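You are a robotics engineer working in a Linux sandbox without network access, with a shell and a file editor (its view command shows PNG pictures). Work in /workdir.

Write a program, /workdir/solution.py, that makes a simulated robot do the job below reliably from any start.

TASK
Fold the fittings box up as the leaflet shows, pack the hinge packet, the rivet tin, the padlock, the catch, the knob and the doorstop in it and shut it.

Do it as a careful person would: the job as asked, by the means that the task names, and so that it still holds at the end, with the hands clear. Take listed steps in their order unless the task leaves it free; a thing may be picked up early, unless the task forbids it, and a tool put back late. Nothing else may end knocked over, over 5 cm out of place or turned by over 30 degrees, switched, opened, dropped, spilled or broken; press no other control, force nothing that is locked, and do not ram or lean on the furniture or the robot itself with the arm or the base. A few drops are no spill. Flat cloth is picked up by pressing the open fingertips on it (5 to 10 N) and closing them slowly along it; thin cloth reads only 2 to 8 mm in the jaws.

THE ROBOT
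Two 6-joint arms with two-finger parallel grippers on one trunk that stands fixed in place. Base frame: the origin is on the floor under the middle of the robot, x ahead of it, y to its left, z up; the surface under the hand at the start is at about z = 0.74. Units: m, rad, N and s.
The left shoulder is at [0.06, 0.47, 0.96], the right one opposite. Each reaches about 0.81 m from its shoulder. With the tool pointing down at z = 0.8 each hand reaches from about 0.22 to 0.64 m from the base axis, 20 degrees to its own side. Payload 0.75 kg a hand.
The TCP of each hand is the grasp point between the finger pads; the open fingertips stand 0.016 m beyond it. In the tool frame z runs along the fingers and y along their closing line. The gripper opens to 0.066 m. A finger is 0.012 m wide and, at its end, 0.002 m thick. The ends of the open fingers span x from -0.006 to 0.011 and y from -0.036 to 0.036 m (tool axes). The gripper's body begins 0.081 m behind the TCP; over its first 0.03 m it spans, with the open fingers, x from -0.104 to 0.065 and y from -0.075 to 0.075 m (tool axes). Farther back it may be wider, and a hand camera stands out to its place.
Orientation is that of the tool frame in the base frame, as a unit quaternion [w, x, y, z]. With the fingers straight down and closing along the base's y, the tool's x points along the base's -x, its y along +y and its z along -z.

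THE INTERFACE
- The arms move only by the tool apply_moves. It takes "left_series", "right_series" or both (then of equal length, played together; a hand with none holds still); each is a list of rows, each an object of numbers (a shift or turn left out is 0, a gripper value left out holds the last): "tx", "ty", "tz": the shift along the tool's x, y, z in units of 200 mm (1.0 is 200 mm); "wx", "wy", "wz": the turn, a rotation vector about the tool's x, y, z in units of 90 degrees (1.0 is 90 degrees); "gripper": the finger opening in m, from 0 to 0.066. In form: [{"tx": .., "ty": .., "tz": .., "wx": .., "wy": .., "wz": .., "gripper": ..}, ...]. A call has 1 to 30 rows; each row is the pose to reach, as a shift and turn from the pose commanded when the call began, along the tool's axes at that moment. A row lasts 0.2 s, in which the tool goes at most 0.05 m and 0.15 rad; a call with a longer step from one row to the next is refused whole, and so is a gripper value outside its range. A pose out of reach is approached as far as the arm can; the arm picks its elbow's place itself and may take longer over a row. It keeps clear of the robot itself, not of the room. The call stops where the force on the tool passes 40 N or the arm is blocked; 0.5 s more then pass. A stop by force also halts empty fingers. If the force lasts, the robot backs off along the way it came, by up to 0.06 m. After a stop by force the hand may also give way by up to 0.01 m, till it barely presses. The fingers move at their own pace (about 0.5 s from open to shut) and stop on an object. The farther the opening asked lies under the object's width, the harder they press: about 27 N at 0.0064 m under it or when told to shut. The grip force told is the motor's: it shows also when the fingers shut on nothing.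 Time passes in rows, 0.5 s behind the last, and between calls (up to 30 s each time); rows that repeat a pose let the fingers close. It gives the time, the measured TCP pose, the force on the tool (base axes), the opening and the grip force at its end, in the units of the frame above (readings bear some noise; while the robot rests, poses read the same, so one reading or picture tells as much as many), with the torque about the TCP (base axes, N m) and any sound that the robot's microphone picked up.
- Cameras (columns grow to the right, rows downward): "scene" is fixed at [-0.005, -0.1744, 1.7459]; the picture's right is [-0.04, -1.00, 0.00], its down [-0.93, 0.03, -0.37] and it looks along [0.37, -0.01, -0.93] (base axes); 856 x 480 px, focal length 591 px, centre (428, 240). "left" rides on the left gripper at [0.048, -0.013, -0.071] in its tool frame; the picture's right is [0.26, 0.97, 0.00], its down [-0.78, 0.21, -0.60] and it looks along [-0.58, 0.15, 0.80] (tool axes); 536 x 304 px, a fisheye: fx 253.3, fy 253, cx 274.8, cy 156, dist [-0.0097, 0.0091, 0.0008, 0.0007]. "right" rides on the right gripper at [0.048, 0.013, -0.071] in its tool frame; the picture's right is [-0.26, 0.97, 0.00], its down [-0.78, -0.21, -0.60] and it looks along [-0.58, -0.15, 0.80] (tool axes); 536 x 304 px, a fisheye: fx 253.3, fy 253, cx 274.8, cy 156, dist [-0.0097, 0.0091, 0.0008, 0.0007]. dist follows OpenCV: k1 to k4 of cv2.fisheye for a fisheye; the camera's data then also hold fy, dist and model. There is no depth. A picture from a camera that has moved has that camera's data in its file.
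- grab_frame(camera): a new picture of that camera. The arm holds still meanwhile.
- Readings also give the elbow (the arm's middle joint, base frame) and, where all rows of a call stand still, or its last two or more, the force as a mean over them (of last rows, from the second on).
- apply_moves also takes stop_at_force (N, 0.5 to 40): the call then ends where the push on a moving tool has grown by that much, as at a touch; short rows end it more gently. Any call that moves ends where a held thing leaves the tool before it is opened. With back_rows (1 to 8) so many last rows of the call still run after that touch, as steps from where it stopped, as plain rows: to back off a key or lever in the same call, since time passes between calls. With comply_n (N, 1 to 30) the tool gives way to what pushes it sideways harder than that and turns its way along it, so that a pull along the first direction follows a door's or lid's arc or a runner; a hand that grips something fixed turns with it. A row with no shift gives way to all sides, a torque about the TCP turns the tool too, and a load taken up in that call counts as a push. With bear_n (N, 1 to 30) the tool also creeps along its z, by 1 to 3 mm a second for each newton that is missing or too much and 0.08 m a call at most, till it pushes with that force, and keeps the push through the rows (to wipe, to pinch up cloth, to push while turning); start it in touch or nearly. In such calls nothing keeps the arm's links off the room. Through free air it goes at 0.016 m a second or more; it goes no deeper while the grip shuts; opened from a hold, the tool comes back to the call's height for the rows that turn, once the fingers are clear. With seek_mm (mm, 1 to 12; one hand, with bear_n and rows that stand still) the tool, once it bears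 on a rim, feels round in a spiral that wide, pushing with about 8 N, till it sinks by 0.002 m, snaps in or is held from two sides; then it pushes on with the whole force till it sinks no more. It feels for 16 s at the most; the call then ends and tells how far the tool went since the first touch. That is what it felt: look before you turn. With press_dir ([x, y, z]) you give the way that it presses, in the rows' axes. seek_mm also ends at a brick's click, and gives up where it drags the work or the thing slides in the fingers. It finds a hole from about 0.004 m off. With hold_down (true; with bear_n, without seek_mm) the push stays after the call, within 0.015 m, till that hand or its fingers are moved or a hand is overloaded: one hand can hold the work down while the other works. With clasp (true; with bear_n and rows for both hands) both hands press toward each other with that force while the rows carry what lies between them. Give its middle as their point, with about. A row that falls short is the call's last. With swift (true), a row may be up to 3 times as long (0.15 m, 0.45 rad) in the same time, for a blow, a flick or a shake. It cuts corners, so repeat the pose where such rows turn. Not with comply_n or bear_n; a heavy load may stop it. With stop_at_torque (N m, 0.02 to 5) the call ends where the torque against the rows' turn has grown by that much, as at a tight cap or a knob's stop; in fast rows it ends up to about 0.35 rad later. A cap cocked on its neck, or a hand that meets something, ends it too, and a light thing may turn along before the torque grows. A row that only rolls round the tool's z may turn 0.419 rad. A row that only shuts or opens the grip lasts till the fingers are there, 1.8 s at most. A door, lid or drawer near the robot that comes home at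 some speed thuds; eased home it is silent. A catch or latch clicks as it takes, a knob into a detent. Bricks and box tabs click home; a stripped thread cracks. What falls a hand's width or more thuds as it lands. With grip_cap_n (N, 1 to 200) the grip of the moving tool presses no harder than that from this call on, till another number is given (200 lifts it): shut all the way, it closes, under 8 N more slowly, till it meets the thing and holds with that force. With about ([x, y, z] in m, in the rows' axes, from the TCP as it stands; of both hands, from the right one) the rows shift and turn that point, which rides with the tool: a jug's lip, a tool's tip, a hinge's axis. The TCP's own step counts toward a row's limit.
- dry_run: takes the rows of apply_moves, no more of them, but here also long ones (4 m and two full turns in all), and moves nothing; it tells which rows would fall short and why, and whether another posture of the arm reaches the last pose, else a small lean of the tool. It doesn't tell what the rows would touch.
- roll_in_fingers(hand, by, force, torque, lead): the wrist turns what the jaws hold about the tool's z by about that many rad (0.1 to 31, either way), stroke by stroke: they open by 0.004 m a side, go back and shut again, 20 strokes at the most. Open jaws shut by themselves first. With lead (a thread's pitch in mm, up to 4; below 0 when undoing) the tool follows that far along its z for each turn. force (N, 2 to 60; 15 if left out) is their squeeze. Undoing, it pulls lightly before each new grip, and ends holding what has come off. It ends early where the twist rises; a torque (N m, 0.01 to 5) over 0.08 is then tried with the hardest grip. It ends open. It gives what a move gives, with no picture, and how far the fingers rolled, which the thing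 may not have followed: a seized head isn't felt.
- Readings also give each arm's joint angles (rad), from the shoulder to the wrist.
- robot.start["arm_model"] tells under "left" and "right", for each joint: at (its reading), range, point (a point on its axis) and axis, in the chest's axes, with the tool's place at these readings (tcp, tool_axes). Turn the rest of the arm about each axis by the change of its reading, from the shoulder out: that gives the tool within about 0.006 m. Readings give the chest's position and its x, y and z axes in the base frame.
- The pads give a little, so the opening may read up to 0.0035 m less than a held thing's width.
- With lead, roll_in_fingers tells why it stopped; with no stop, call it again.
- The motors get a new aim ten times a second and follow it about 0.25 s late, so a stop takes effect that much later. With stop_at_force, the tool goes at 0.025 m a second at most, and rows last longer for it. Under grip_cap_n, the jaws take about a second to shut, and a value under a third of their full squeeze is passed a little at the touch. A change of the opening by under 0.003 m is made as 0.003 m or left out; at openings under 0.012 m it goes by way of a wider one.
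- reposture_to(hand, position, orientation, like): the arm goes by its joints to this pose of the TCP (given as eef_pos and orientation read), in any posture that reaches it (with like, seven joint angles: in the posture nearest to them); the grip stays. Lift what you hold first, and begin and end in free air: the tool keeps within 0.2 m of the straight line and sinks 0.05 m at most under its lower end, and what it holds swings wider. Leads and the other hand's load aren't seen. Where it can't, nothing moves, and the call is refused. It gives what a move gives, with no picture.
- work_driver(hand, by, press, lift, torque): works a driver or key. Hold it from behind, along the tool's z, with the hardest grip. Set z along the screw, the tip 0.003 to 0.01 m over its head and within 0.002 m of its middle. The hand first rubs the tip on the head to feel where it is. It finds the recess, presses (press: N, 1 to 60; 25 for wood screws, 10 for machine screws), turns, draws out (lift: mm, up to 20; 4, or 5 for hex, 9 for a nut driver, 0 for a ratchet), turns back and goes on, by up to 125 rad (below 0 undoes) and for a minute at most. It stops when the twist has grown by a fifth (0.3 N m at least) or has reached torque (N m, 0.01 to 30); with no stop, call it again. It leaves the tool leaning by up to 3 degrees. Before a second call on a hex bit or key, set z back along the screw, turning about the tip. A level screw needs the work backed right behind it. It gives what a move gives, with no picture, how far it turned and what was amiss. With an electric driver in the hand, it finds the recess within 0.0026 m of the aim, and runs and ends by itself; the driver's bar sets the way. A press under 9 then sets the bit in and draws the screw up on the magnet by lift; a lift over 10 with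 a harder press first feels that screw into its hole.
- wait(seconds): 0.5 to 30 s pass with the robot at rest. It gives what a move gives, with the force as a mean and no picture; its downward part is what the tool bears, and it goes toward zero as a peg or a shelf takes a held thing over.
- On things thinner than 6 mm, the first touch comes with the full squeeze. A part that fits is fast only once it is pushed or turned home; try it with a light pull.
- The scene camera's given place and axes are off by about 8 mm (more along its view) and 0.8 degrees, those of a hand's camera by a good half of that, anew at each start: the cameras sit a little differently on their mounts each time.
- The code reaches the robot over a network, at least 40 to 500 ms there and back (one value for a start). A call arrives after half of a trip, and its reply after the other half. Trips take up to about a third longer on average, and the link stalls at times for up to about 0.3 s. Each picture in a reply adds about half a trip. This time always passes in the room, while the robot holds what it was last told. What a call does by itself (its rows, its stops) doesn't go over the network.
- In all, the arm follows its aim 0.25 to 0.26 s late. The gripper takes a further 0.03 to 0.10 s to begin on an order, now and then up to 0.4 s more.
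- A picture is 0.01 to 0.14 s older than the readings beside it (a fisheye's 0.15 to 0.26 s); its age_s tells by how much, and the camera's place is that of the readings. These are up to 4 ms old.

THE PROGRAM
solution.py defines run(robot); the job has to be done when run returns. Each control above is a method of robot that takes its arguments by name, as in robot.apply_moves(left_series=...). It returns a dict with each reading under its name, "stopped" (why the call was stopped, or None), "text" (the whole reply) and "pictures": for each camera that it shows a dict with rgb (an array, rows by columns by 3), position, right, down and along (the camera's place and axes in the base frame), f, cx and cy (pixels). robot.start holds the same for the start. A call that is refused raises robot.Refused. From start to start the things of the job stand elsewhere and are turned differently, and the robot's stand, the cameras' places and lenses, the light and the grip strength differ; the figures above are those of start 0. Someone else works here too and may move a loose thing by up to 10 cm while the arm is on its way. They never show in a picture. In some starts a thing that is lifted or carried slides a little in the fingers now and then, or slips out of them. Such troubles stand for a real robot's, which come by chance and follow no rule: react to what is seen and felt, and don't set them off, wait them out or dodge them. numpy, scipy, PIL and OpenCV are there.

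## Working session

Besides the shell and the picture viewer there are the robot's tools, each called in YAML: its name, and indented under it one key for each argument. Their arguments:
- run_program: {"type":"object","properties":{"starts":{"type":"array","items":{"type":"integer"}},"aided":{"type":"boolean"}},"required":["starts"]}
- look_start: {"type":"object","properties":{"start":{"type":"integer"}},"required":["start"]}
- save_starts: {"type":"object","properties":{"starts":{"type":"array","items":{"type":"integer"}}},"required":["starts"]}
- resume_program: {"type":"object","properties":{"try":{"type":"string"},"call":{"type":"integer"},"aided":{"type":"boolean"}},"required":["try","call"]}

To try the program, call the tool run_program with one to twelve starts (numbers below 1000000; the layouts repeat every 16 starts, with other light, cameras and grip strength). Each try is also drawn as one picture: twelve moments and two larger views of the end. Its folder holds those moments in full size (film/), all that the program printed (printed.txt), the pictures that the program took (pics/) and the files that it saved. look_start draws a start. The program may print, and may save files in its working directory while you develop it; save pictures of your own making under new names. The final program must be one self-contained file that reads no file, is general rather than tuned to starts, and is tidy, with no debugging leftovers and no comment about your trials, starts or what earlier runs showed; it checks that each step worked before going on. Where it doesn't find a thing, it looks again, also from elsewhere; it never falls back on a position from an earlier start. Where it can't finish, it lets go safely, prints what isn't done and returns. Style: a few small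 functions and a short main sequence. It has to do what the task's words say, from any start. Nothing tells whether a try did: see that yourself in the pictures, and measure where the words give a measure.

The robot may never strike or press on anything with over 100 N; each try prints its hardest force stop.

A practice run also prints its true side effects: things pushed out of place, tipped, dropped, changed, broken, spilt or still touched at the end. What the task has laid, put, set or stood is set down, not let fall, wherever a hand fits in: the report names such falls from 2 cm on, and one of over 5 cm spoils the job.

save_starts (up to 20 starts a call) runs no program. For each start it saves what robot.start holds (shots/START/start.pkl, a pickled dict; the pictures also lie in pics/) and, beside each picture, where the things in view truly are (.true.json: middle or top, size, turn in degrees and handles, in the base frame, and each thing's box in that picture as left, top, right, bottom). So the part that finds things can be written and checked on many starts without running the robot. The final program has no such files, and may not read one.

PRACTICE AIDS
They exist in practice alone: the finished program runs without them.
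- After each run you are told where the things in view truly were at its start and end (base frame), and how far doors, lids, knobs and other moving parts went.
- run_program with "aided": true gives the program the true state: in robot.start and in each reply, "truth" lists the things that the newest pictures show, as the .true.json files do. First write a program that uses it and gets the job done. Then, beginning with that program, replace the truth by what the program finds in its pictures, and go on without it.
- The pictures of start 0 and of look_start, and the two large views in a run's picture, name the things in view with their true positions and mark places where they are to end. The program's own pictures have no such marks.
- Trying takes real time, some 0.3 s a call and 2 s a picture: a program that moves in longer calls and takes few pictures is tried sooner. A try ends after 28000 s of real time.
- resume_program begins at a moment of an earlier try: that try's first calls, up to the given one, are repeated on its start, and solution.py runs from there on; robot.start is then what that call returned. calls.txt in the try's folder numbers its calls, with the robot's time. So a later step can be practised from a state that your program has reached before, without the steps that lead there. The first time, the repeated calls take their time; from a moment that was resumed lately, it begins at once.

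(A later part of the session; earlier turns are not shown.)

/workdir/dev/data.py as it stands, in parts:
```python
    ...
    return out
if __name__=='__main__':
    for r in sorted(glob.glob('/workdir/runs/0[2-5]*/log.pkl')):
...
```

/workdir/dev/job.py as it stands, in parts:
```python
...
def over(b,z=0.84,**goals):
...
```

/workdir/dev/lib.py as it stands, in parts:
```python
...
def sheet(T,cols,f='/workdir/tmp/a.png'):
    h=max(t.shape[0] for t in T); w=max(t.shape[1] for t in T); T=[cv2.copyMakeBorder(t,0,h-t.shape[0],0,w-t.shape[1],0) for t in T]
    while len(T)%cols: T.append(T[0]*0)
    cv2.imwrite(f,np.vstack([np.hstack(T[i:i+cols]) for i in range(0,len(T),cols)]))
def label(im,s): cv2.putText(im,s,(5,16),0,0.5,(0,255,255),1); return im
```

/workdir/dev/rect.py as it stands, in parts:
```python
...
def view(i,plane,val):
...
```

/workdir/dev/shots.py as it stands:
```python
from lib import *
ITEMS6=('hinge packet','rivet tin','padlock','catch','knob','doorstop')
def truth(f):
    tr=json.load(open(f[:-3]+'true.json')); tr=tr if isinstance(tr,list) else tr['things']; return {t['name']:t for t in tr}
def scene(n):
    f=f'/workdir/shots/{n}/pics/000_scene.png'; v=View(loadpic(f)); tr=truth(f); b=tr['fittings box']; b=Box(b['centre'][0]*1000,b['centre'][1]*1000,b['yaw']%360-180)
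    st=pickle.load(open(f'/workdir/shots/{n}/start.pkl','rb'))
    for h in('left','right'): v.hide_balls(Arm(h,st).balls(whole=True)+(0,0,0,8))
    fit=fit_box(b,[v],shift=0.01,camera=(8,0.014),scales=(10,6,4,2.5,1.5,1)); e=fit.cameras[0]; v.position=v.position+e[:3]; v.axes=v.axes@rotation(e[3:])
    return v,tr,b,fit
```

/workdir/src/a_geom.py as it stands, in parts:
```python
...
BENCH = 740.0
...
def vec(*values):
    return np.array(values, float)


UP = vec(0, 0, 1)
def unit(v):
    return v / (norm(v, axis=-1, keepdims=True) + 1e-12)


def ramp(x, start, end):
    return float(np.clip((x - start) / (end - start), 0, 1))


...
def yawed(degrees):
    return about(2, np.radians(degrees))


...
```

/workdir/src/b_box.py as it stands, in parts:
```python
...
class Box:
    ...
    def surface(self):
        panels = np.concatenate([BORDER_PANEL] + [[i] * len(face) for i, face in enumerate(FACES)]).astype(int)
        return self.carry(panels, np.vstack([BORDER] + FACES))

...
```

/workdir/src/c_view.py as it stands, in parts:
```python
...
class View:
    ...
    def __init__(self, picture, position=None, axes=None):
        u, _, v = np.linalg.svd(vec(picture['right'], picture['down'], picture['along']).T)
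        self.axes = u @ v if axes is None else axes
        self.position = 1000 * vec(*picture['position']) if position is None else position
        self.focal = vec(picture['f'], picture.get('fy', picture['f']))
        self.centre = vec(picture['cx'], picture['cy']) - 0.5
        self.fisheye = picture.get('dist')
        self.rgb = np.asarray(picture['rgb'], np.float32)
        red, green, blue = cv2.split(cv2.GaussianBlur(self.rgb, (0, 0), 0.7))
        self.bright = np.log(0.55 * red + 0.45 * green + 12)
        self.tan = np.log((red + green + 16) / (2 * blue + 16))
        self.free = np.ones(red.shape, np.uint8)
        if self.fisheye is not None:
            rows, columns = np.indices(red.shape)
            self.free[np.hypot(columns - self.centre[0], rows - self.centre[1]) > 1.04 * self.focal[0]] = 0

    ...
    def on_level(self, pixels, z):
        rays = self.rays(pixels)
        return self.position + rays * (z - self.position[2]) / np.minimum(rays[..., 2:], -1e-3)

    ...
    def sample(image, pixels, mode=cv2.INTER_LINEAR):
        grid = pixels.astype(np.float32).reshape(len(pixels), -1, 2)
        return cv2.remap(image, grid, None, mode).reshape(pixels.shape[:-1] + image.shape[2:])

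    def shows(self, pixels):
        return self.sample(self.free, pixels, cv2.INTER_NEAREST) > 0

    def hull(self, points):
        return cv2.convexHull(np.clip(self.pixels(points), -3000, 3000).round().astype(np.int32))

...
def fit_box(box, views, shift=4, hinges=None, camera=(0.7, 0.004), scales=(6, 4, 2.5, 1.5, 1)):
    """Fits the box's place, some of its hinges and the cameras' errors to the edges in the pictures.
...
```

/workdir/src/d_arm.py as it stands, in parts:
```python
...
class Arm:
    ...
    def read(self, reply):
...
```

```bash
cd /workdir; python3 - <<'E'
import re
s=open('src/c_view.py').read()
s=s.replace("""        self.tan = np.log((red + green + 16) / (2 * blue + 16))
""","""        self.tan = np.log((red + green + 16) / (2 * blue + 16))
        self.colour = cv2.merge([self.bright, self.tan, np.log((red + 8) / (green + 8))])
""")
open('src/c_view.py','w').write(s)
s=open('src/a_geom.py').read()
s=s.replace("""    return float(np.clip((x - start) / (end - start), 0, 1))""","""    return np.clip((x - start) / (end - start), 0, 1)""")
open('src/a_geom.py','w').write(s)
E
cat > src/e_find.py <<'E'
# ---------------------------------------------------------------- finding things

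CELL = 2.5
MAP = np.stack(np.meshgrid(np.arange(130, 800, CELL), np.arange(-720, 720, CELL), BENCH, indexing='ij'), -1)[:, :, 0]
Fitting = namedtuple('Fitting', 'shape width grip turns spot')


def block(length, width, low, high):
    return vec(*product((-length / 2, length / 2), (-width / 2, width / 2), (low, high)))


def disc(diameter, *heights):
    return vec(*((diameter / 2 * np.cos(a), diameter / 2 * np.sin(a), z) for a in np.arange(16) * np.pi / 8
                 for z in heights))


# Each fitting's corners, its width and what the jaws read across it, the turn after which it looks the same again
# (0 if round), and its spot in the box.
FITTINGS = {
    'hinge packet': Fitting(block(79, 25, 0, 20), 25, 24, 180, (-52, -20)),
    'rivet tin': Fitting(disc(39, 0, 20), 39, 38, 0, (52, -33)),
    'padlock': Fitting(block(30, 34, 0, 16), 34, 33, 360, (-2, -25)),
    'catch': Fitting(np.vstack([block(46, 28, 0, 3), block(46, 18, 3, 16)]), 28, 18, 180, (52, 22)),
    'knob': Fitting(np.vstack([disc(20, 0), disc(30, 15, 21), disc(22, 24)]), 30, 26, 0, (-52, 41)),
    'doorstop': Fitting(np.vstack([disc(34, 0), disc(29, 22)]), 34, 29, 0, (-2, 37))}
SHACKLE = block(24, 24, 5, 11) + (27, 0, 0)


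def placed(shape, place):
    """A shape's points when it stands at (x, y, z, yaw)."""
    return shape @ yawed(place[3]).T + place[:3]


def grown(mask, by):
    return cv2.distanceTransform(np.uint8(~mask), cv2.DIST_L2, 5) * CELL <= by


def cells(points):
    """The map's cells that points lie over."""
    mask, (i, j) = np.zeros(MAP.shape[:2], bool), np.round((points[:, :2] - MAP[0, 0, :2]) / CELL).astype(int).T
    keep = (i >= 0) & (i < mask.shape[0]) & (j >= 0) & (j < mask.shape[1])
    mask[i[keep], j[keep]] = True
    return mask


def covered(view, points):
    """The map's cells that a surface, given by its points, hides in a view."""
    return ~grown(~grown(cells(view.on_level(view.pixels(points), BENCH)), 9), 9)


def search_box(view, box, yaws):
    """Finds the box anywhere on the bench, by its card being brighter and more tan than what surrounds it."""
    pixels = view.pixels(MAP)
    card, seen = view.sample(view.bright + 3 * np.minimum(view.tan, 0.7), pixels), view.shows(pixels)
    card = np.where(seen, np.clip(card - np.median(card[seen]), -0.5, 0.9), 0.2).astype(np.float32)
    guesses = []
    for yaw in yaws:
        trial = Box(450, 0, yaw, box.angles)
        shape = covered(view, trial.surface())
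        rim = grown(shape, 25) & ~shape
        left, top, width, height = cv2.boundingRect(np.uint8(rim))
        pattern = np.float32(shape / shape.sum() - rim / rim.sum())[top:top + height, left:left + width]
        match = cv2.matchTemplate(cv2.copyMakeBorder(card, 40, 40, 40, 40, cv2.BORDER_CONSTANT), pattern, cv2.TM_CCORR)
        _, score, _, (column, row) = cv2.minMaxLoc(match)
        trial.place[:2] += (vec(row - top, column - left) - 40) * CELL
        guesses.append((score, trial))
    guesses = [guess for _, guess in sorted(guesses, key=lambda g: -g[0])[:6]]
    return max((fit_box(guess, [view], 12, scales=(8, 5, 3, 1.5, 1)) for guess in guesses), key=lambda fit: fit.score)


def tints(colour):
    """How much each pixel looks like each fitting, from its colour against the bench's."""
    light, yellow, red = np.moveaxis(colour + np.float32((0, 0.22, 0.13)), -1, 0)
    grey = ramp(np.hypot(yellow, 1.5 * red), 0.23, 0.11)
    glare = ramp(light, 0.35, 0.5) * ramp(yellow, 0.15, 0.25) * ramp(red, 0.05, -0.02)
    return {'hinge packet': ramp(yellow, -0.08, -0.2),
            'rivet tin': ramp(red, -0.03, -0.11) * ramp(abs(yellow - 0.07), 0.22, 0.14),
            'padlock': np.maximum(ramp(yellow, 0.55, 0.8) * ramp(red, 0.55, 0.4), glare),
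            'catch': grey * ramp(light, 0.2, 0.4),
            'knob': ramp(red, 0.5, 0.75),
            'doorstop': grey * ramp(light, -0.1, -0.25),
            'steel': grey,
            'wood': ramp(np.hypot(yellow - 0.25, 2 * (red - 0.13)), 0.2, 0.12)}


def locate(view, name, place):
    """Fits a fitting's shape to a picture near a place. Gives the place and how well it fits, up to 1."""
    fitting = FITTINGS[name]
    around = view.pixels(placed(np.vstack([disc(size, 0) for size in (60, 80, 100, 120)]), place))
    if view.shows(around).sum() < 10:
        return place, 0
    colours = view.sample(view.colour, around)[view.shows(around)]
    woody = colours[:, 2] >= np.percentile(colours[:, 2], 30)
    left, top, width, height = cv2.boundingRect(np.int32(np.clip(around, 0, vec(*view.free.shape[::-1]) - 1)))
    window = np.s_[top:top + height, left:left + width]
    tint, seen = tints(view.colour[window] - np.median(colours[woody], 0)), view.free[window] > 0
    own = np.maximum(tint[name], tint['catch'] * 0.8) if name in ('hinge packet', 'rivet tin') else tint[name]

    def area(shape, place):
        return cv2.fillConvexPoly(np.zeros(seen.shape, np.uint8), view.hull(placed(shape, place)) - (left, top), 1) > 0

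    def overlap(place):
        total = (own - 0.45)[area(fitting.shape, place) & seen].sum()
        return total + (tint['steel'][area(SHACKLE, place) & seen].sum() if name == 'padlock' else 0)

    for step in (8, 8, 4, 4, 2, 2, 1, 1, 0.5):
        place = max((place + vec(x, y, 0, 0) * step for x, y in product((0, -1, 1), repeat=2)), key=overlap)
        turns = range(0, fitting.turns, 15) if step > 2 else vec(0, -2, 2) * step
        if fitting.turns:
            place = max((place + vec(0, 0, 0, turn) for turn in turns), key=overlap)
    whole = area(fitting.shape, place)
    body, rim = whole & seen, area(fitting.shape + 9 * unit(fitting.shape * (1, 1, 0)), place) & ~whole & seen
    if body.sum() < 0.5 * cv2.contourArea(view.hull(placed(fitting.shape, place))) or not rim.any():
        return place, 0
    return place, min(own[body].mean(), 2.5 * tint[name][body].mean()) - 1.5 * max(own[rim].mean() - 0.1, 0)


class Room:
    """The bench as the scene camera shows it: where it is bare, the leaflets' boards and other things on it."""

    def __init__(self, view, box):
        pixels, blank = view.pixels(MAP), covered(view, box.surface())
        colour, seen = view.sample(view.colour, pixels), view.shows(pixels)
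        self.wood = np.median(colour[grown(blank, 45) & ~grown(blank, 12) & seen], 0)
        smooth = cv2.GaussianBlur(colour, (0, 0), 1.2) - self.wood
        even = np.hypot(*np.gradient(smooth[..., 0])) < 0.045
        self.bare = seen & even & (np.hypot(smooth[..., 1], 2 * smooth[..., 2]) < 0.13) & ~grown(blank, 6)
        self.bare = grown(~grown(~self.bare, 12), 12)
        white = seen & (smooth[..., 0] > 0.1) & (np.hypot(smooth[..., 1] + 0.2, 2 * smooth[..., 2] + 0.24) < 0.12)
        self.boards = np.vstack([np.zeros((0, 3)), *self.find_boards(white)])
        bench = cv2.convexHull(np.argwhere(self.bare)[:, ::-1])
        bench = ~grown(cv2.fillConvexPoly(np.zeros(seen.shape, np.uint8), bench, 1) == 0, 15)
        explained = self.bare | grown(blank | ~seen | covered(view, self.boards), 15)
        self.clutter = grown(~grown(~bench | explained, 4), 4)

    @staticmethod
    def find_boards(white):
        """Points on each leaflet's board and stand. A board leans back by 30 degrees from its lower edge."""
        outlines = cv2.findContours(np.uint8(~grown(~grown(white, 3), 7)), cv2.RETR_EXTERNAL, cv2.CHAIN_APPROX_NONE)[0]
        for outline in outlines:
            if cv2.contourArea(outline) * CELL ** 2 < 10000:
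                continue
            corners = MAP[tuple(cv2.approxPolyDP(cv2.convexHull(outline), 3, True)[:, 0, ::-1].T)]
            edges = [(a, b) for a, b in zip(corners, np.roll(corners, -1, 0)) if abs(unit(b - a)[1]) > 0.9]
            a, b = min(edges, key=lambda edge: (edge[0] + edge[1])[0] - norm(edge[1] - edge[0]) / 2, default=corners[:2])
            along = unit(b - a)
            back = np.cross(along, UP) * np.sign(along[1])
            foot = np.linspace(a - 4 * along, b + 4 * along, int(norm(b - a) / 8) + 2)
            yield from (foot + back * d + UP * 1.73 * d for d in range(0, 155, 4))
            yield from (foot[[0, -1]] + back * d + UP * z for d in range(0, 200, 8) for z in range(0, int(1.7 * d), 8))

    def find(self, view, name):
        """Searches the whole bench for a fitting. Gives its place and how well it fits."""
        pixels = view.pixels(MAP + UP * 15)
        colour, seen = view.sample(view.colour, pixels) - self.wood, view.shows(pixels)
        colour[..., 0] -= cv2.medianBlur(np.uint8(np.clip(colour[..., 0] * 80 + 128, 0, 255)), 41) / 80 - 1.6
        tint = tints(colour)
        own, wood = tint[name] * seen, np.maximum(tint['wood'], 0.7 * ~seen).astype(np.float32)
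        lonely = cv2.GaussianBlur(own, (0, 0), 4) * cv2.blur(wood, (35, 35)) * ~grown(covered(view, self.boards), 5)
        found = [(None, 0)]
        for _ in range(4):
            peak = MAP[np.unravel_index(lonely.argmax(), lonely.shape)]
            if lonely.max() > 0.1:
                found.append(locate(view, name, vec(*peak, 0)))
            lonely[grown(cells(peak[None]), 35)] = 0
        dbg(found=found[1:])
        return max(found, key=lambda f: f[1])


E
sed -i 's/^exec(/def dbg(*a,**k): LAST.update(k)\nLAST={}\nexec(/' dev/lib.py
cd dev; cat > ev2.py <<'E'
from shots import *
def show(v,room,b,found={}):
    im=np.clip(v.sample(v.rgb,v.pixels(MAP)),0,255)[...,::-1].astype(np.uint8).copy(); im[room.bare,1]+=35; im[room.clutter,2]=255; im[cells(room.boards[room.boards[:,2]<745])]=(255,0,255)
    for k,p in found.items():
        for q in placed(FITTINGS[k].shape,p): cv2.circle(im,tuple(((q[:2]-MAP[0,0,:2])/CELL)[::-1].round().astype(int).tolist()),0,(0,255,255))
    return im[::-1,::-1].copy()
def check(n,v,tr,b):
    t=time.time(); f=search_box(v,Box(0,0),range(-180,180,4)); t1=time.time(); room=Room(v,f.box); o=f"{n} box {f.box.place-b.place} {f.share:.2f} {t1-t:.1f}s"; found={}
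    for k in FITTINGS:
        p,s=room.find(v,k); c=np.array(tr[k]['centre'])*1000; yaw=tr[k]['yaw']
        if k=='padlock': c=c-12*yawed(yaw)[:,0]
        vis=v.shows(v.pixels(c+disc(30,0))).mean(); m=FITTINGS[k].turns
        wrong=max([0]+[s for p,s in LAST['found'] if norm(p[:2]-c[:2])>25]); right=[(p,s) for p,s in LAST['found'] if norm(p[:2]-c[:2])<=25]
        o+=f"\n    {k[:5]} vis{vis:.1f} wrong {wrong:.2f} " +' '.join(f"| {s:.2f} {(p[:2]-c[:2]).round(1)} {((p[3]-yaw+m/2)%m-m/2) if m else 0:.0f}" for p,s in right[:1]) if vis>0.5 or wrong>0.3 else ''
        if s>0.5: found[k]=p
    print(o,f'{time.time()-t1:.1f}s'); return label(show(v,room,b,found),str(n))
if __name__=='__main__':
    sheet([check(n,*scene(n)[:3]) for n in range(16)],3)
E
python3 ev2.py
```

```text
0 box [-0.17 -1.03  0.02] 0.60 0.9s
    padlo vis0.8 wrong 0.63 | 0.44 [ 1.8 -0.2] 0
    catch vis1.0 wrong 0.37 | 0.91 [ 2.  -1.5] 1
    doors vis0.0 wrong 0.45  0.3s
1 box [-0.28 -0.36  0.03] 0.62 1.0s
    hinge vis1.0 wrong 0.00 | 0.93 [-0.5  0.5] -1
    rivet vis1.0 wrong 0.00 | 0.89 [-1. -1.] 0
    padlo vis1.0 wrong 0.00 | 0.71 [-0.9 -0.6] 3
    catch vis0.4 wrong 0.55 | 0.00 [ 7.  -0.5] 10
    knob vis1.0 wrong 0.00 | 0.90 [ 2.5 -1.5] 0
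    doors vis1.0 wrong 0.24 | 0.84 [ 1. -2.] 0 0.3s
2 box [ 0.52  0.27 -0.04] 0.51 1.0s
    padlo vis0.0 wrong 0.80 
    catch vis0.0 wrong 0.53 
    doors vis0.0 wrong 0.44  0.3s
3 box [-0.84  0.3  -0.01] 0.52 1.0s
    hinge vis0.0 wrong 0.34 
    padlo vis1.0 wrong 0.59 | 0.72 [-0.6  1.2] -3
    catch vis1.0 wrong 0.63 | 0.83 [2. 0.] -3
    knob vis0.0 wrong 0.47 
    doors vis0.0 wrong 0.45  0.3s
4 box [-0.34 -0.34  0.03] 0.50 0.9s
    rivet vis1.0 wrong 0.00 | 0.90 [-1.5 -0.5] 0
    padlo vis0.0 wrong 0.73 
    knob vis1.0 wrong 0.44 | 0.84 [ 0.5 -2. ] 0
    doors vis0.0 wrong 0.52  0.3s
5 box [-1.28  0.19  0.01] 0.56 1.0s
    hinge vis0.0 wrong 0.47 
    rivet vis1.0 wrong 0.00 | 0.77 [ 2. -2.] 0
    padlo vis0.0 wrong 0.82 
    catch vis1.0 wrong 0.92 | 0.92 [ 1. -1.] 0
    knob vis1.0 wrong 0.50 | 0.81 [-2.  1.] 0
    doors vis1.0 wrong 0.62 | 0.82 [ 1.5 -1.5] 0 0.3s
6 box [-1.32  0.88  0.03] 0.60 0.9s
    hinge vis1.0 wrong 0.00 | 0.84 [-1. -1.] -1
    rivet vis1.0 wrong 0.00 | 0.80 [-1.5  0.5] 0
    padlo vis0.0 wrong 0.89 
    catch vis0.2 wrong 0.47 | 0.00 [-14.5  10. ] 79
    knob vis0.0 wrong 0.55 
    doors vis1.0 wrong 0.55 | 0.85 [1.5 0. ] 0 0.3s
7 box [-14.87  25.85 -31.32] 0.13 0.9s
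    padlo vis1.0 wrong 0.51 | 0.79 [0.6 0.5] 0
    catch vis1.0 wrong 0.45 | 0.90 [1.5 1. ] 0
    knob vis0.7 wrong 0.44 | 0.90 [ 2.5 -2.5] 0
    doors vis0.0 wrong 0.40  0.3s
8 box [ 0.43 -0.04  0.02] 0.42 0.9s
    catch vis1.0 wrong 0.53 | 0.80 [ 1.5 -1. ] 0
    knob vis1.0 wrong 0.29 | 0.85 [-2.  -2.5] 0
    doors vis1.0 wrong 0.10 | 0.88 [ 0.  -0.5] 0 0.2s
9 box [-0.69 -0.04 -0.03] 0.58 0.9s
    hinge vis1.0 wrong 0.45 | 0.90 [ 3.  -1.5] 0
    rivet vis1.0 wrong 0.00 | 0.84 [ 3.5 -5. ] 0
    padlo vis0.0 wrong 0.67 
    knob vis0.0 wrong 0.53 
    doors vis1.0 wrong 0.58 | 0.76 [-2.  0.] 0 0.3s
10 box [-125.59   28.27  101.63] 0.15 0.9s
    hinge vis1.0 wrong 0.00 | 0.85 [-2.5  4.5] 0
    rivet vis0.9 wrong 0.10 | 0.95 [-0.5  0.5] 0
    padlo vis1.0 wrong 0.00 | 0.43 [ 0.  -0.3] -1
    catch vis0.8 wrong 0.30 | 0.85 [1.5 3. ] 6
    knob vis1.0 wrong 0.00 | 0.77 [ 0.  -1.5] 0
    doors vis1.0 wrong 0.57 | 0.77 [-1.5 -0.5] 0 0.3s
11 box [-0.54  0.77 -0.  ] 0.59 0.8s
    rivet vis1.0 wrong 0.00 | 0.76 [ 2.  -1.5] 0
    padlo vis1.0 wrong 0.00 | 0.67 [ 4.1 -1.5] -8
    catch vis1.0 wrong 0.60 | 0.82 [-1.5 -0.5] -1
    knob vis1.0 wrong 0.66 | 0.75 [-2. -1.] 0
    doors vis1.0 wrong 0.04 | 0.85 [-1.5 -1. ] 0 0.3s
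12 box [-0.14 -0.29  0.  ] 0.62 1.0s
    hinge vis1.0 wrong 0.00 | 0.68 [-1.  -2.5] -1
    rivet vis1.0 wrong 0.00 | 0.91 [-3. -2.] 0
    padlo vis1.0 wrong 0.29 | 0.78 [ 1.1 -0.1] -2
    catch vis0.0 wrong 0.75  0.3s
13 box [-1.1   0.78  0.08] 0.61 0.8s
    hinge vis0.0 wrong 0.44 
    padlo vis0.0 wrong 0.73 
    catch vis1.0 wrong 0.50 | 0.89 [ 3.  -2.5] 1
    knob vis0.4 wrong 0.59 | 0.00 [-0.5 -2. ] 0
    doors vis0.5 wrong 0.56 | 0.00 [ 1. -2.] 0 0.3s
14 box [ 0.38 -0.24  0.01] 0.60 0.8s
    padlo vis1.0 wrong 0.00 | 0.77 [-3.6  0.6] -10
    catch vis0.0 wrong 0.46 
    doors vis0.0 wrong 0.63  0.3s
15 box [-0.9   0.14  0.  ] 0.63 0.9s
    hinge vis1.0 wrong 0.00 | 0.94 [0.5 4. ] 0
    rivet vis1.0 wrong 0.00 | 0.81 [1.  1.5] 0
    padlo vis1.0 wrong 0.00 | 0.63 [-0.5  1.7] -3
    catch vis0.0 wrong 0.53  0.3s<string>:502: RuntimeWarning: overflow encountered in multiply
```

View /workdir/tmp/a.png

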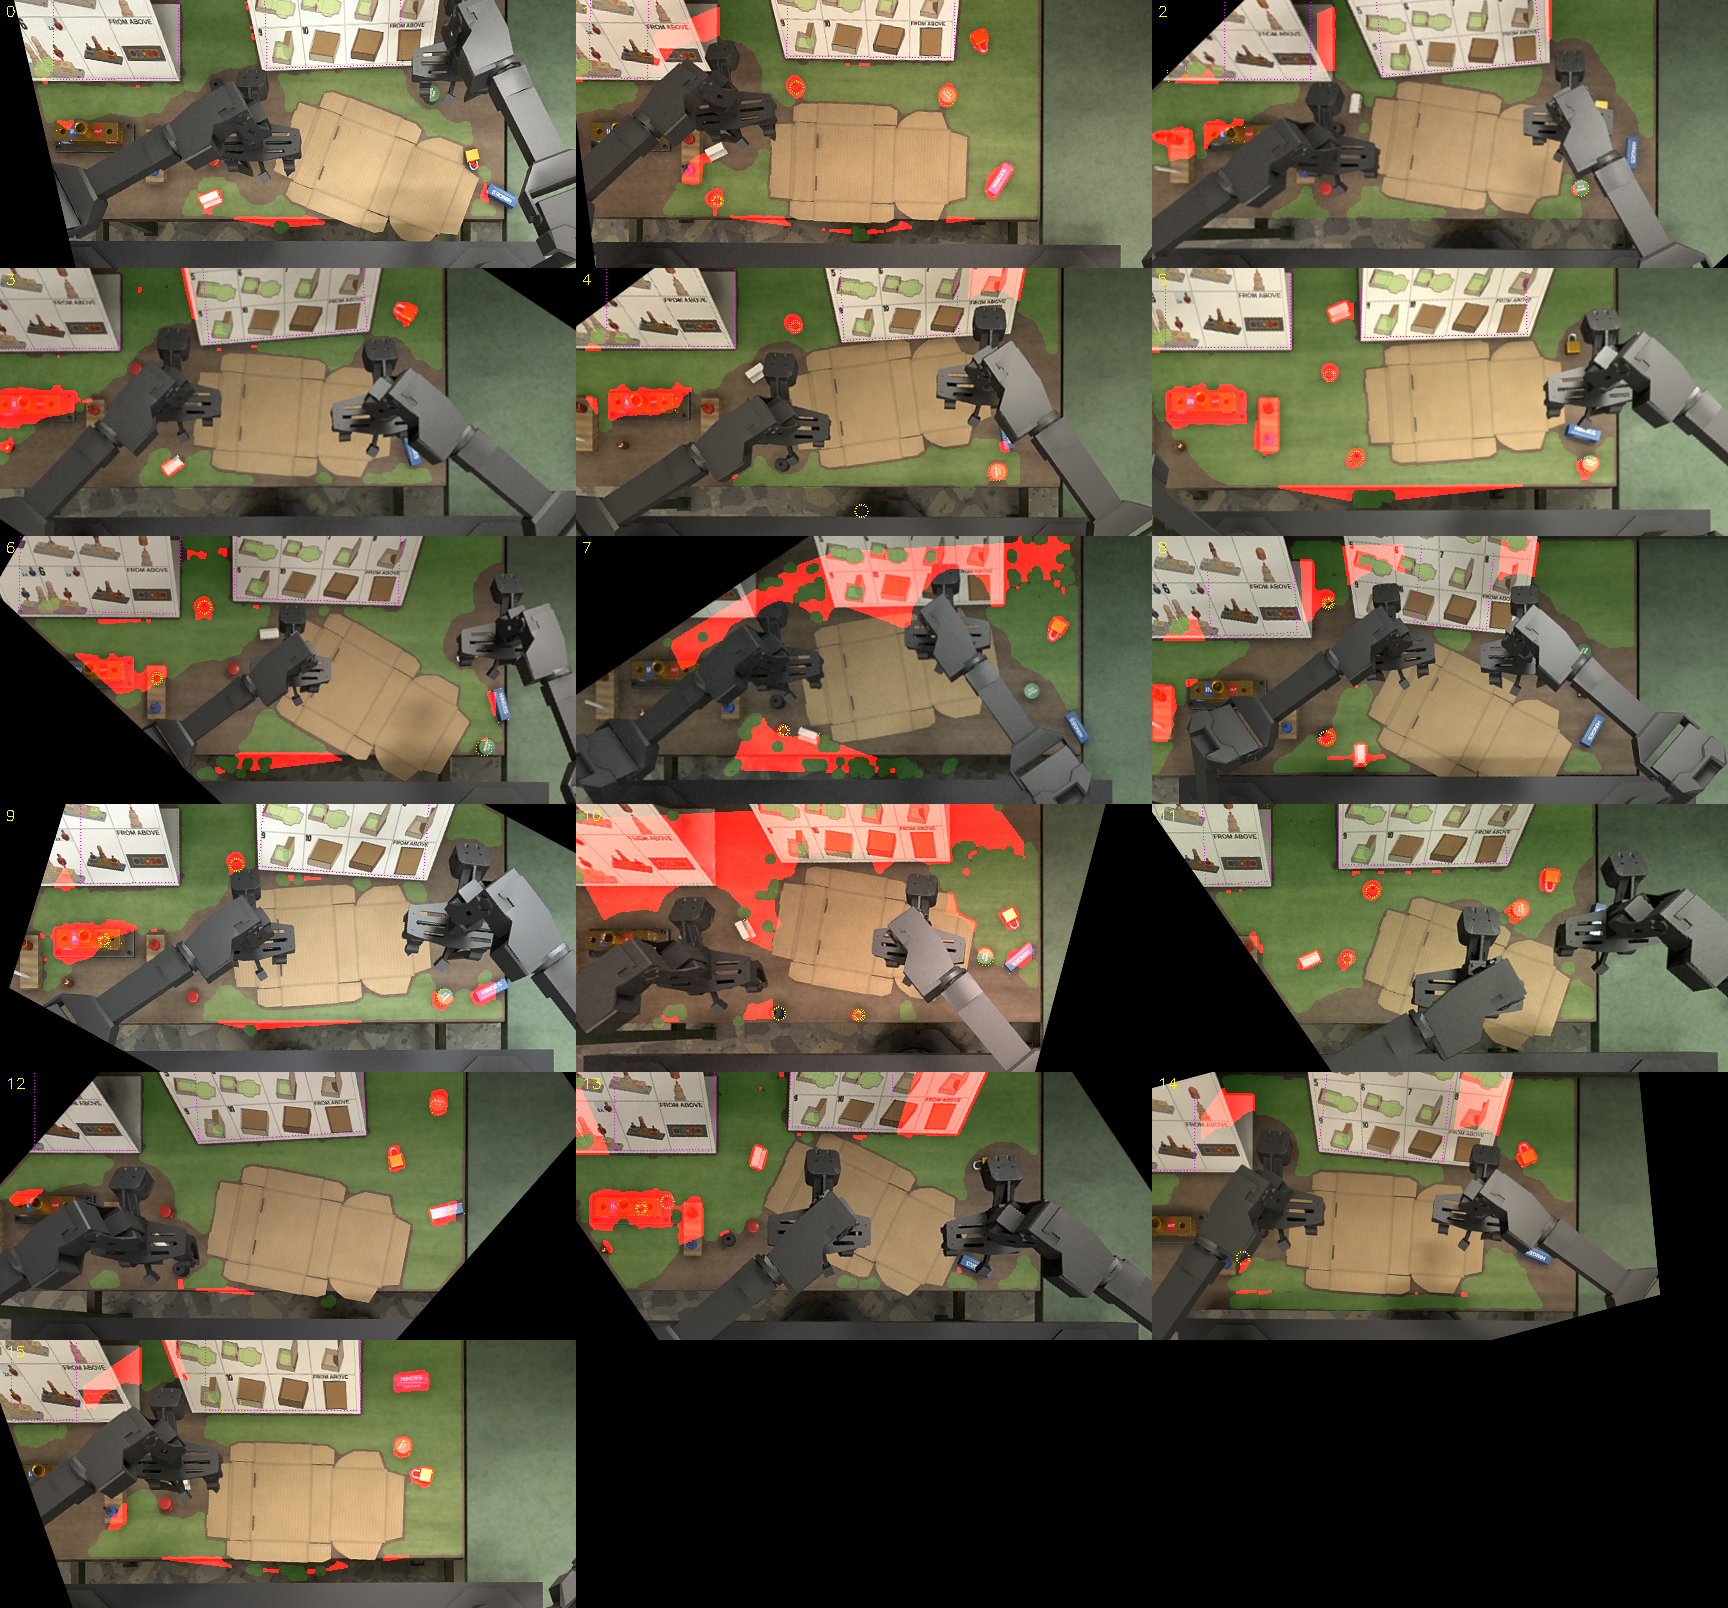

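```bash
cd /workdir && ls -la . src dev && cat src/a_geom.py src/b_box.py
```

```text
.:
total 40
drwxr-xr-x  9 agent agent 4096 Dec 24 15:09 .
drwxr-xr-x 22 root  root  4096 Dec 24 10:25 ..
drwxr-xr-x  3 agent agent 4096 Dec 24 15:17 dev
drwxr-xr-x  2 agent agent 4096 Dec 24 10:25 pics
drwxr-xr-x 61 agent agent 4096 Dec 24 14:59 runs
drwxr-xr-x 18 agent agent 4096 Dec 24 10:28 shots
-rw-r--r--  1 agent agent  233 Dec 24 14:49 solution.py
drwxr-xr-x  2 agent agent 4096 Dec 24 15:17 src
drwxr-xr-x  3 agent agent 4096 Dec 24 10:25 start0
drwxr-xr-x  2 agent agent 4096 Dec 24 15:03 tmp

dev:
total 136
drwxr-xr-x 3 agent agent  4096 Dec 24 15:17 .
drwxr-xr-x 9 agent agent  4096 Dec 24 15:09 ..
drwxr-xr-x 2 agent agent  4096 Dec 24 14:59 __pycache__
-rw-r--r-- 1 agent agent  1238 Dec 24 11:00 an10.py
-rw-r--r-- 1 agent agent  2134 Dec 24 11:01 an10b.py
-rw-r--r-- 1 agent agent  2302 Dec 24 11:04 an10c.py
-rw-r--r-- 1 agent agent  1757 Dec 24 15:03 cal.pkl
-rw-r--r-- 1 agent agent 10528 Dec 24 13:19 ctl.py
-rw-r--r-- 1 agent agent  1305 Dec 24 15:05 data.py
-rw-r--r-- 1 agent agent   975 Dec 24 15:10 ev1.py
-rw-r--r-- 1 agent agent  1393 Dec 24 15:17 ev2.py
-rw-r--r-- 1 agent agent  1304 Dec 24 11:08 fric.py
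-rw-r--r-- 1 agent agent 20033 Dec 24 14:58 job.py
-rw-r--r-- 1 agent agent  2473 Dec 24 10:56 kin.py
-rw-r--r-- 1 agent agent  1663 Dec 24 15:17 lib.py
-rw-r--r-- 1 agent agent  1411 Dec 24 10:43 mos.py
-rw-r--r-- 1 agent agent   803 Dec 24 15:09 old.py
-rw-r--r-- 1 agent agent   439 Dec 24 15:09 ov.py
-rwxr-xr-x 1 agent agent   157 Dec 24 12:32 p.sh
-rw-r--r-- 1 agent agent  1691 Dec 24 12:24 reach.py
-rw-r--r-- 1 agent agent  1447 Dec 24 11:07 rect.py
-rw-r--r-- 1 agent agent   732 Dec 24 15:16 shots.py
-rw-r--r-- 1 agent agent   848 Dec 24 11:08 stiff.py
-rw-r--r-- 1 agent agent   994 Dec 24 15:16 t.py
-rw-r--r-- 1 agent agent  1238 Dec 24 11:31 tops.py
-rw-r--r-- 1 agent agent  8154 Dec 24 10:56 vis.py
-rw-r--r-- 1 agent agent  1349 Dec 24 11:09 zoom.py

src:
total 48
drwxr-xr-x 2 agent agent 4096 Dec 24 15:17 .
drwxr-xr-x 9 agent agent 4096 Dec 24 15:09 ..
-rw-r--r-- 1 agent agent 1849 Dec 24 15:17 a_geom.py
-rw-r--r-- 1 agent agent 6406 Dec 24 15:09 b_box.py
-rw-r--r-- 1 agent agent 7676 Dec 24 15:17 c_view.py
-rw-r--r-- 1 agent agent 6485 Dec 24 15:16 d_arm.py
-rw-r--r-- 1 agent agent 9240 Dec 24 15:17 e_find.py
"""Folds the fittings box, packs the six fittings in it and shuts it.

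Lengths are in mm, forces in N and angles in degrees (joint angles in rad). The box's own frame has its origin on
the bench under the middle of its base, u toward the far side wall and v toward the front wall.
"""
import re
from collections import namedtuple
from copy import deepcopy
from itertools import product

import cv2
import numpy as np
from numpy.linalg import norm
from scipy.optimize import least_squares
from scipy.spatial import cKDTree
from scipy.spatial.transform import Rotation

BENCH = 740.0


class Failed(Exception):
    """A step could not be done."""


# ---------------------------------------------------------------- geometry

def vec(*values):
    return np.array(values, float)


UP = vec(0, 0, 1)


def unit(v):
    return v / (norm(v, axis=-1, keepdims=True) + 1e-12)


def ramp(x, start, end):
    return np.clip((x - start) / (end - start), 0, 1)


def rotation(vector):
    return cv2.Rodrigues(np.asarray(vector, float))[0]


def rotation_vector(R):
    return Rotation.from_matrix(R).as_rotvec()


def about(axis, radians):
    R, j, k = np.eye(3), (axis + 1) % 3, (axis + 2) % 3
    R[j, j] = R[k, k] = np.cos(radians)
    R[k, j], R[j, k] = np.sin(radians), -np.sin(radians)
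    return R


def yawed(degrees):
    return about(2, np.radians(degrees))


def tool(azimuth, lean):
    """Tool axes with the fingers leaning from straight down toward the azimuth and closing across it."""
    return yawed(azimuth) @ about(1, -np.radians(lean)) @ np.diag([-1., 1, -1])


def inside(polygon, points):
    x, y, a, b = points[:, :1], points[:, 1:2], polygon, np.roll(polygon, -1, 0)
    slope = (b[:, 0] - a[:, 0]) / (b[:, 1] - a[:, 1] + 1e-9)
    return (((a[:, 1] > y) != (b[:, 1] > y)) & (x < a[:, 0] + (y - a[:, 1]) * slope)).sum(1) % 2 == 1


# ---------------------------------------------------------------- the box

Panel = namedtuple('Panel', 'parent hinge axis outline')
SKIN = 1.5  # half the card's thickness; the hinges lie half way through it


def mirrored(points, su=1, sv=1):
    return np.array(points, float)[::su * sv] * (su, sv)


def symmetric(*half):
    return np.vstack([half, mirrored(half, -1)])


def make_panels():
    """The blank's panels, each after its parent, with counter-clockwise outlines."""
    panels = {
        'base': Panel(None, (0, 0), (1, 0), symmetric((96.4, -74.1), (96.4, 74.1))),
        'front': Panel('base', (0, 74.1), (1, 0), symmetric((97.7, 74.1), (97.7, 125.2))),
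        'top': Panel('front', (0, 125.2), (1, 0), symmetric((93.7, 125.2), (93.7, 131.9))),
        'inner': Panel('top', (0, 131.9), (1, 0),
                       symmetric((93.7, 131.9), (90.8, 180), (71, 180), (69, 183), (38, 183), (36, 180))),
        'back': Panel('base', (0, -74.1), (-1, 0), symmetric((96.3, -125), (96.3, -74.1))),
        'lid': Panel('back', (0, -125), (-1, 0), symmetric((92.3, -263.3), (92.3, -125))),
        'flap': Panel('lid', (0, -263.3), (-1, 0), symmetric((75.7, -306.1), (87.7, -263.3)))}
    side = [(96.4, -70.7), (147.8, -70.7), (147.8, 70.7), (96.4, 70.7)]
    ear = [(99.4, 70.7), (145.9, 70.7), (145.9, 110), (136, 129.7), (99.4, 129.7)]
    wing = [(92.3, -131), (92.3, -257), (135.5, -241), (135.5, -178), (121, -152.5), (112, -142.5), (101, -134)]
    for s, name in ((1, 'far'), (-1, 'near')):
        panels[name + ' side'] = Panel('base', (96.4 * s, 0), (0, -s), mirrored(side, s))
        panels[name + ' front ear'] = Panel(name + ' side', (0, 70.7), (1, 0), mirrored(ear, s))
        panels[name + ' back ear'] = Panel(name + ' side', (0, -70.7), (-1, 0), mirrored(ear, s, -1))
        panels[name + ' wing'] = Panel('lid', (92.3 * s, 0), (0, -s), mirrored(wing, s))
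    return panels


PANELS = make_panels()
INDEX = {name: i for i, name in enumerate(PANELS)}
SLOTS = [mirrored([(35, 65.2), (35, 69.7), (71, 69.7), (71, 65.2)], s) for s in (1, -1)]


def sample_borders(step=4):
    """Points on the panels' borders: place, direction, panel, and the hinge there (0 at a cut edge)."""
    rows = []
    for i, outline in [*enumerate(p.outline for p in PANELS.values()), *((0, slot) for slot in SLOTS)]:
        for a, b in zip(outline, np.roll(outline, -1, 0)):
            n, t = int(norm(b - a) / step), unit(b - a)
            points = a + np.outer((np.arange(n) + 0.5) / max(n, 1), b - a)
            hinge = np.zeros(n)
            for k, other in enumerate(PANELS.values()):
                hinge[inside(other.outline, points + 0.3 * vec(t[1], -t[0])) & (k != i)] = max(i, k)
            rows += [(*p, 0, *t, 0, i, h) for p, h in zip(points, hinge) if n > 1]
    rows = np.array(rows)
    return rows[:, :3], rows[:, 3:6], rows[:, 6].astype(int), rows[:, 7].astype(int)


BORDER, BORDER_DIR, BORDER_PANEL, BORDER_HINGE = sample_borders()
GRID = vec(*product(range(-145, 150, 10), range(-303, 190, 10), [0]))
FACES = [GRID[inside(p.outline, GRID)] for p in PANELS.values()]


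class Box:
    """Where the box lies, and how far each of its hinges is bent."""

    def __init__(self, x, y, yaw=0, angles=None):
        self.place, self.angles = vec(x, y, yaw), dict(angles or {})

    @property
    def axes(self):
        return yawed(self.place[2])

    def point(self, p):
        return vec(*self.place[:2], BENCH) + np.asarray(p, float) @ self.axes.T

    def local(self, p):
        return (p - vec(*self.place[:2], BENCH)) @ self.axes

    def angle(self, name):
        return self.angles.get(name, 0)

    def frames(self, bent=None):
        """Each panel's axes and origin in the box's frame, with some hinges bent otherwise if asked."""
        angles, R, t = {**self.angles, **(bent or {})}, [np.eye(3)], [UP * SKIN]
        for name, panel in list(PANELS.items())[1:]:
            turn = rotation(vec(*panel.axis, 0) * np.radians(angles.get(name, 0)))
            hinge, k = vec(*panel.hinge, 0), INDEX[panel.parent]
            R.append(R[k] @ turn)
            t.append(t[k] + R[k] @ (hinge - turn @ hinge))
        return np.array(R), np.array(t)

    def on(self, panel, p, bent=None):
        """Where a point of the flat blank has got to with its panel, and that panel's axes."""
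        R, t = self.frames(bent)
        return R[INDEX[panel]] @ vec(*p) + t[INDEX[panel]], R[INDEX[panel]]

    def carry(self, panels, points):
        R, t = self.frames()
        return self.point(np.einsum('nij,nj->ni', R[panels], points) + t[panels])

    def surface(self):
        panels = np.concatenate([BORDER_PANEL] + [[i] * len(face) for i, face in enumerate(FACES)]).astype(int)
        return self.carry(panels, np.vstack([BORDER] + FACES))

    def edges(self, eye):
        """The border points that an eye sees: their numbers, their places on the panels, and which are outline."""
        R, t = self.frames()
        eye = self.local(eye)
        eyes = np.einsum('kji,kj->ki', R, eye - t)
        sight = unit(eyes[BORDER_PANEL] - BORDER)
        outward = np.cross(BORDER_DIR, UP)
        away = unit(np.cross(BORDER_DIR, sight)) * np.sign(sight[:, 2:])
        bends = np.abs([90] + [self.angle(name) for name in list(PANELS)[1:]])[BORDER_HINGE]
        found = []
        for outline, face in ((False, np.sign(sight[:, 2])), (True, np.sign(away[:, 2]))):
            ids = np.flatnonzero((bends > 35) & (outline | (np.abs(sight[:, 2]) > 0.12)))
            places = BORDER[ids] + np.outer(face[ids] * SKIN, UP)
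            panel = BORDER_PANEL[ids]
            probes = np.einsum('nij,nj->ni', R[panel], places + (away[ids] if outline else -outward[ids])) + t[panel]
            clear = np.ones(len(ids), bool)
            for k, other in enumerate(PANELS.values()):
                p, level = (probes - t[k]) @ R[k], SKIN * np.sign(eyes[k, 2])
                behind = (p[:, 2] - level) * np.sign(level) < -0.5
                hits = p + (eyes[k] - p) * ((level - p[:, 2]) / (eyes[k, 2] - p[:, 2] + 1e-9))[:, None]
                test = np.flatnonzero(clear & (panel != k) & (behind | (outline & (abs(p[:, 2]) < abs(eyes[k, 2])))))
                clear[test[inside(other.outline, hits[test])]] = False
            found.append((ids[clear], places[clear], np.full(clear.sum(), outline)))
        return [np.concatenate(part) for part in zip(*found)]
```

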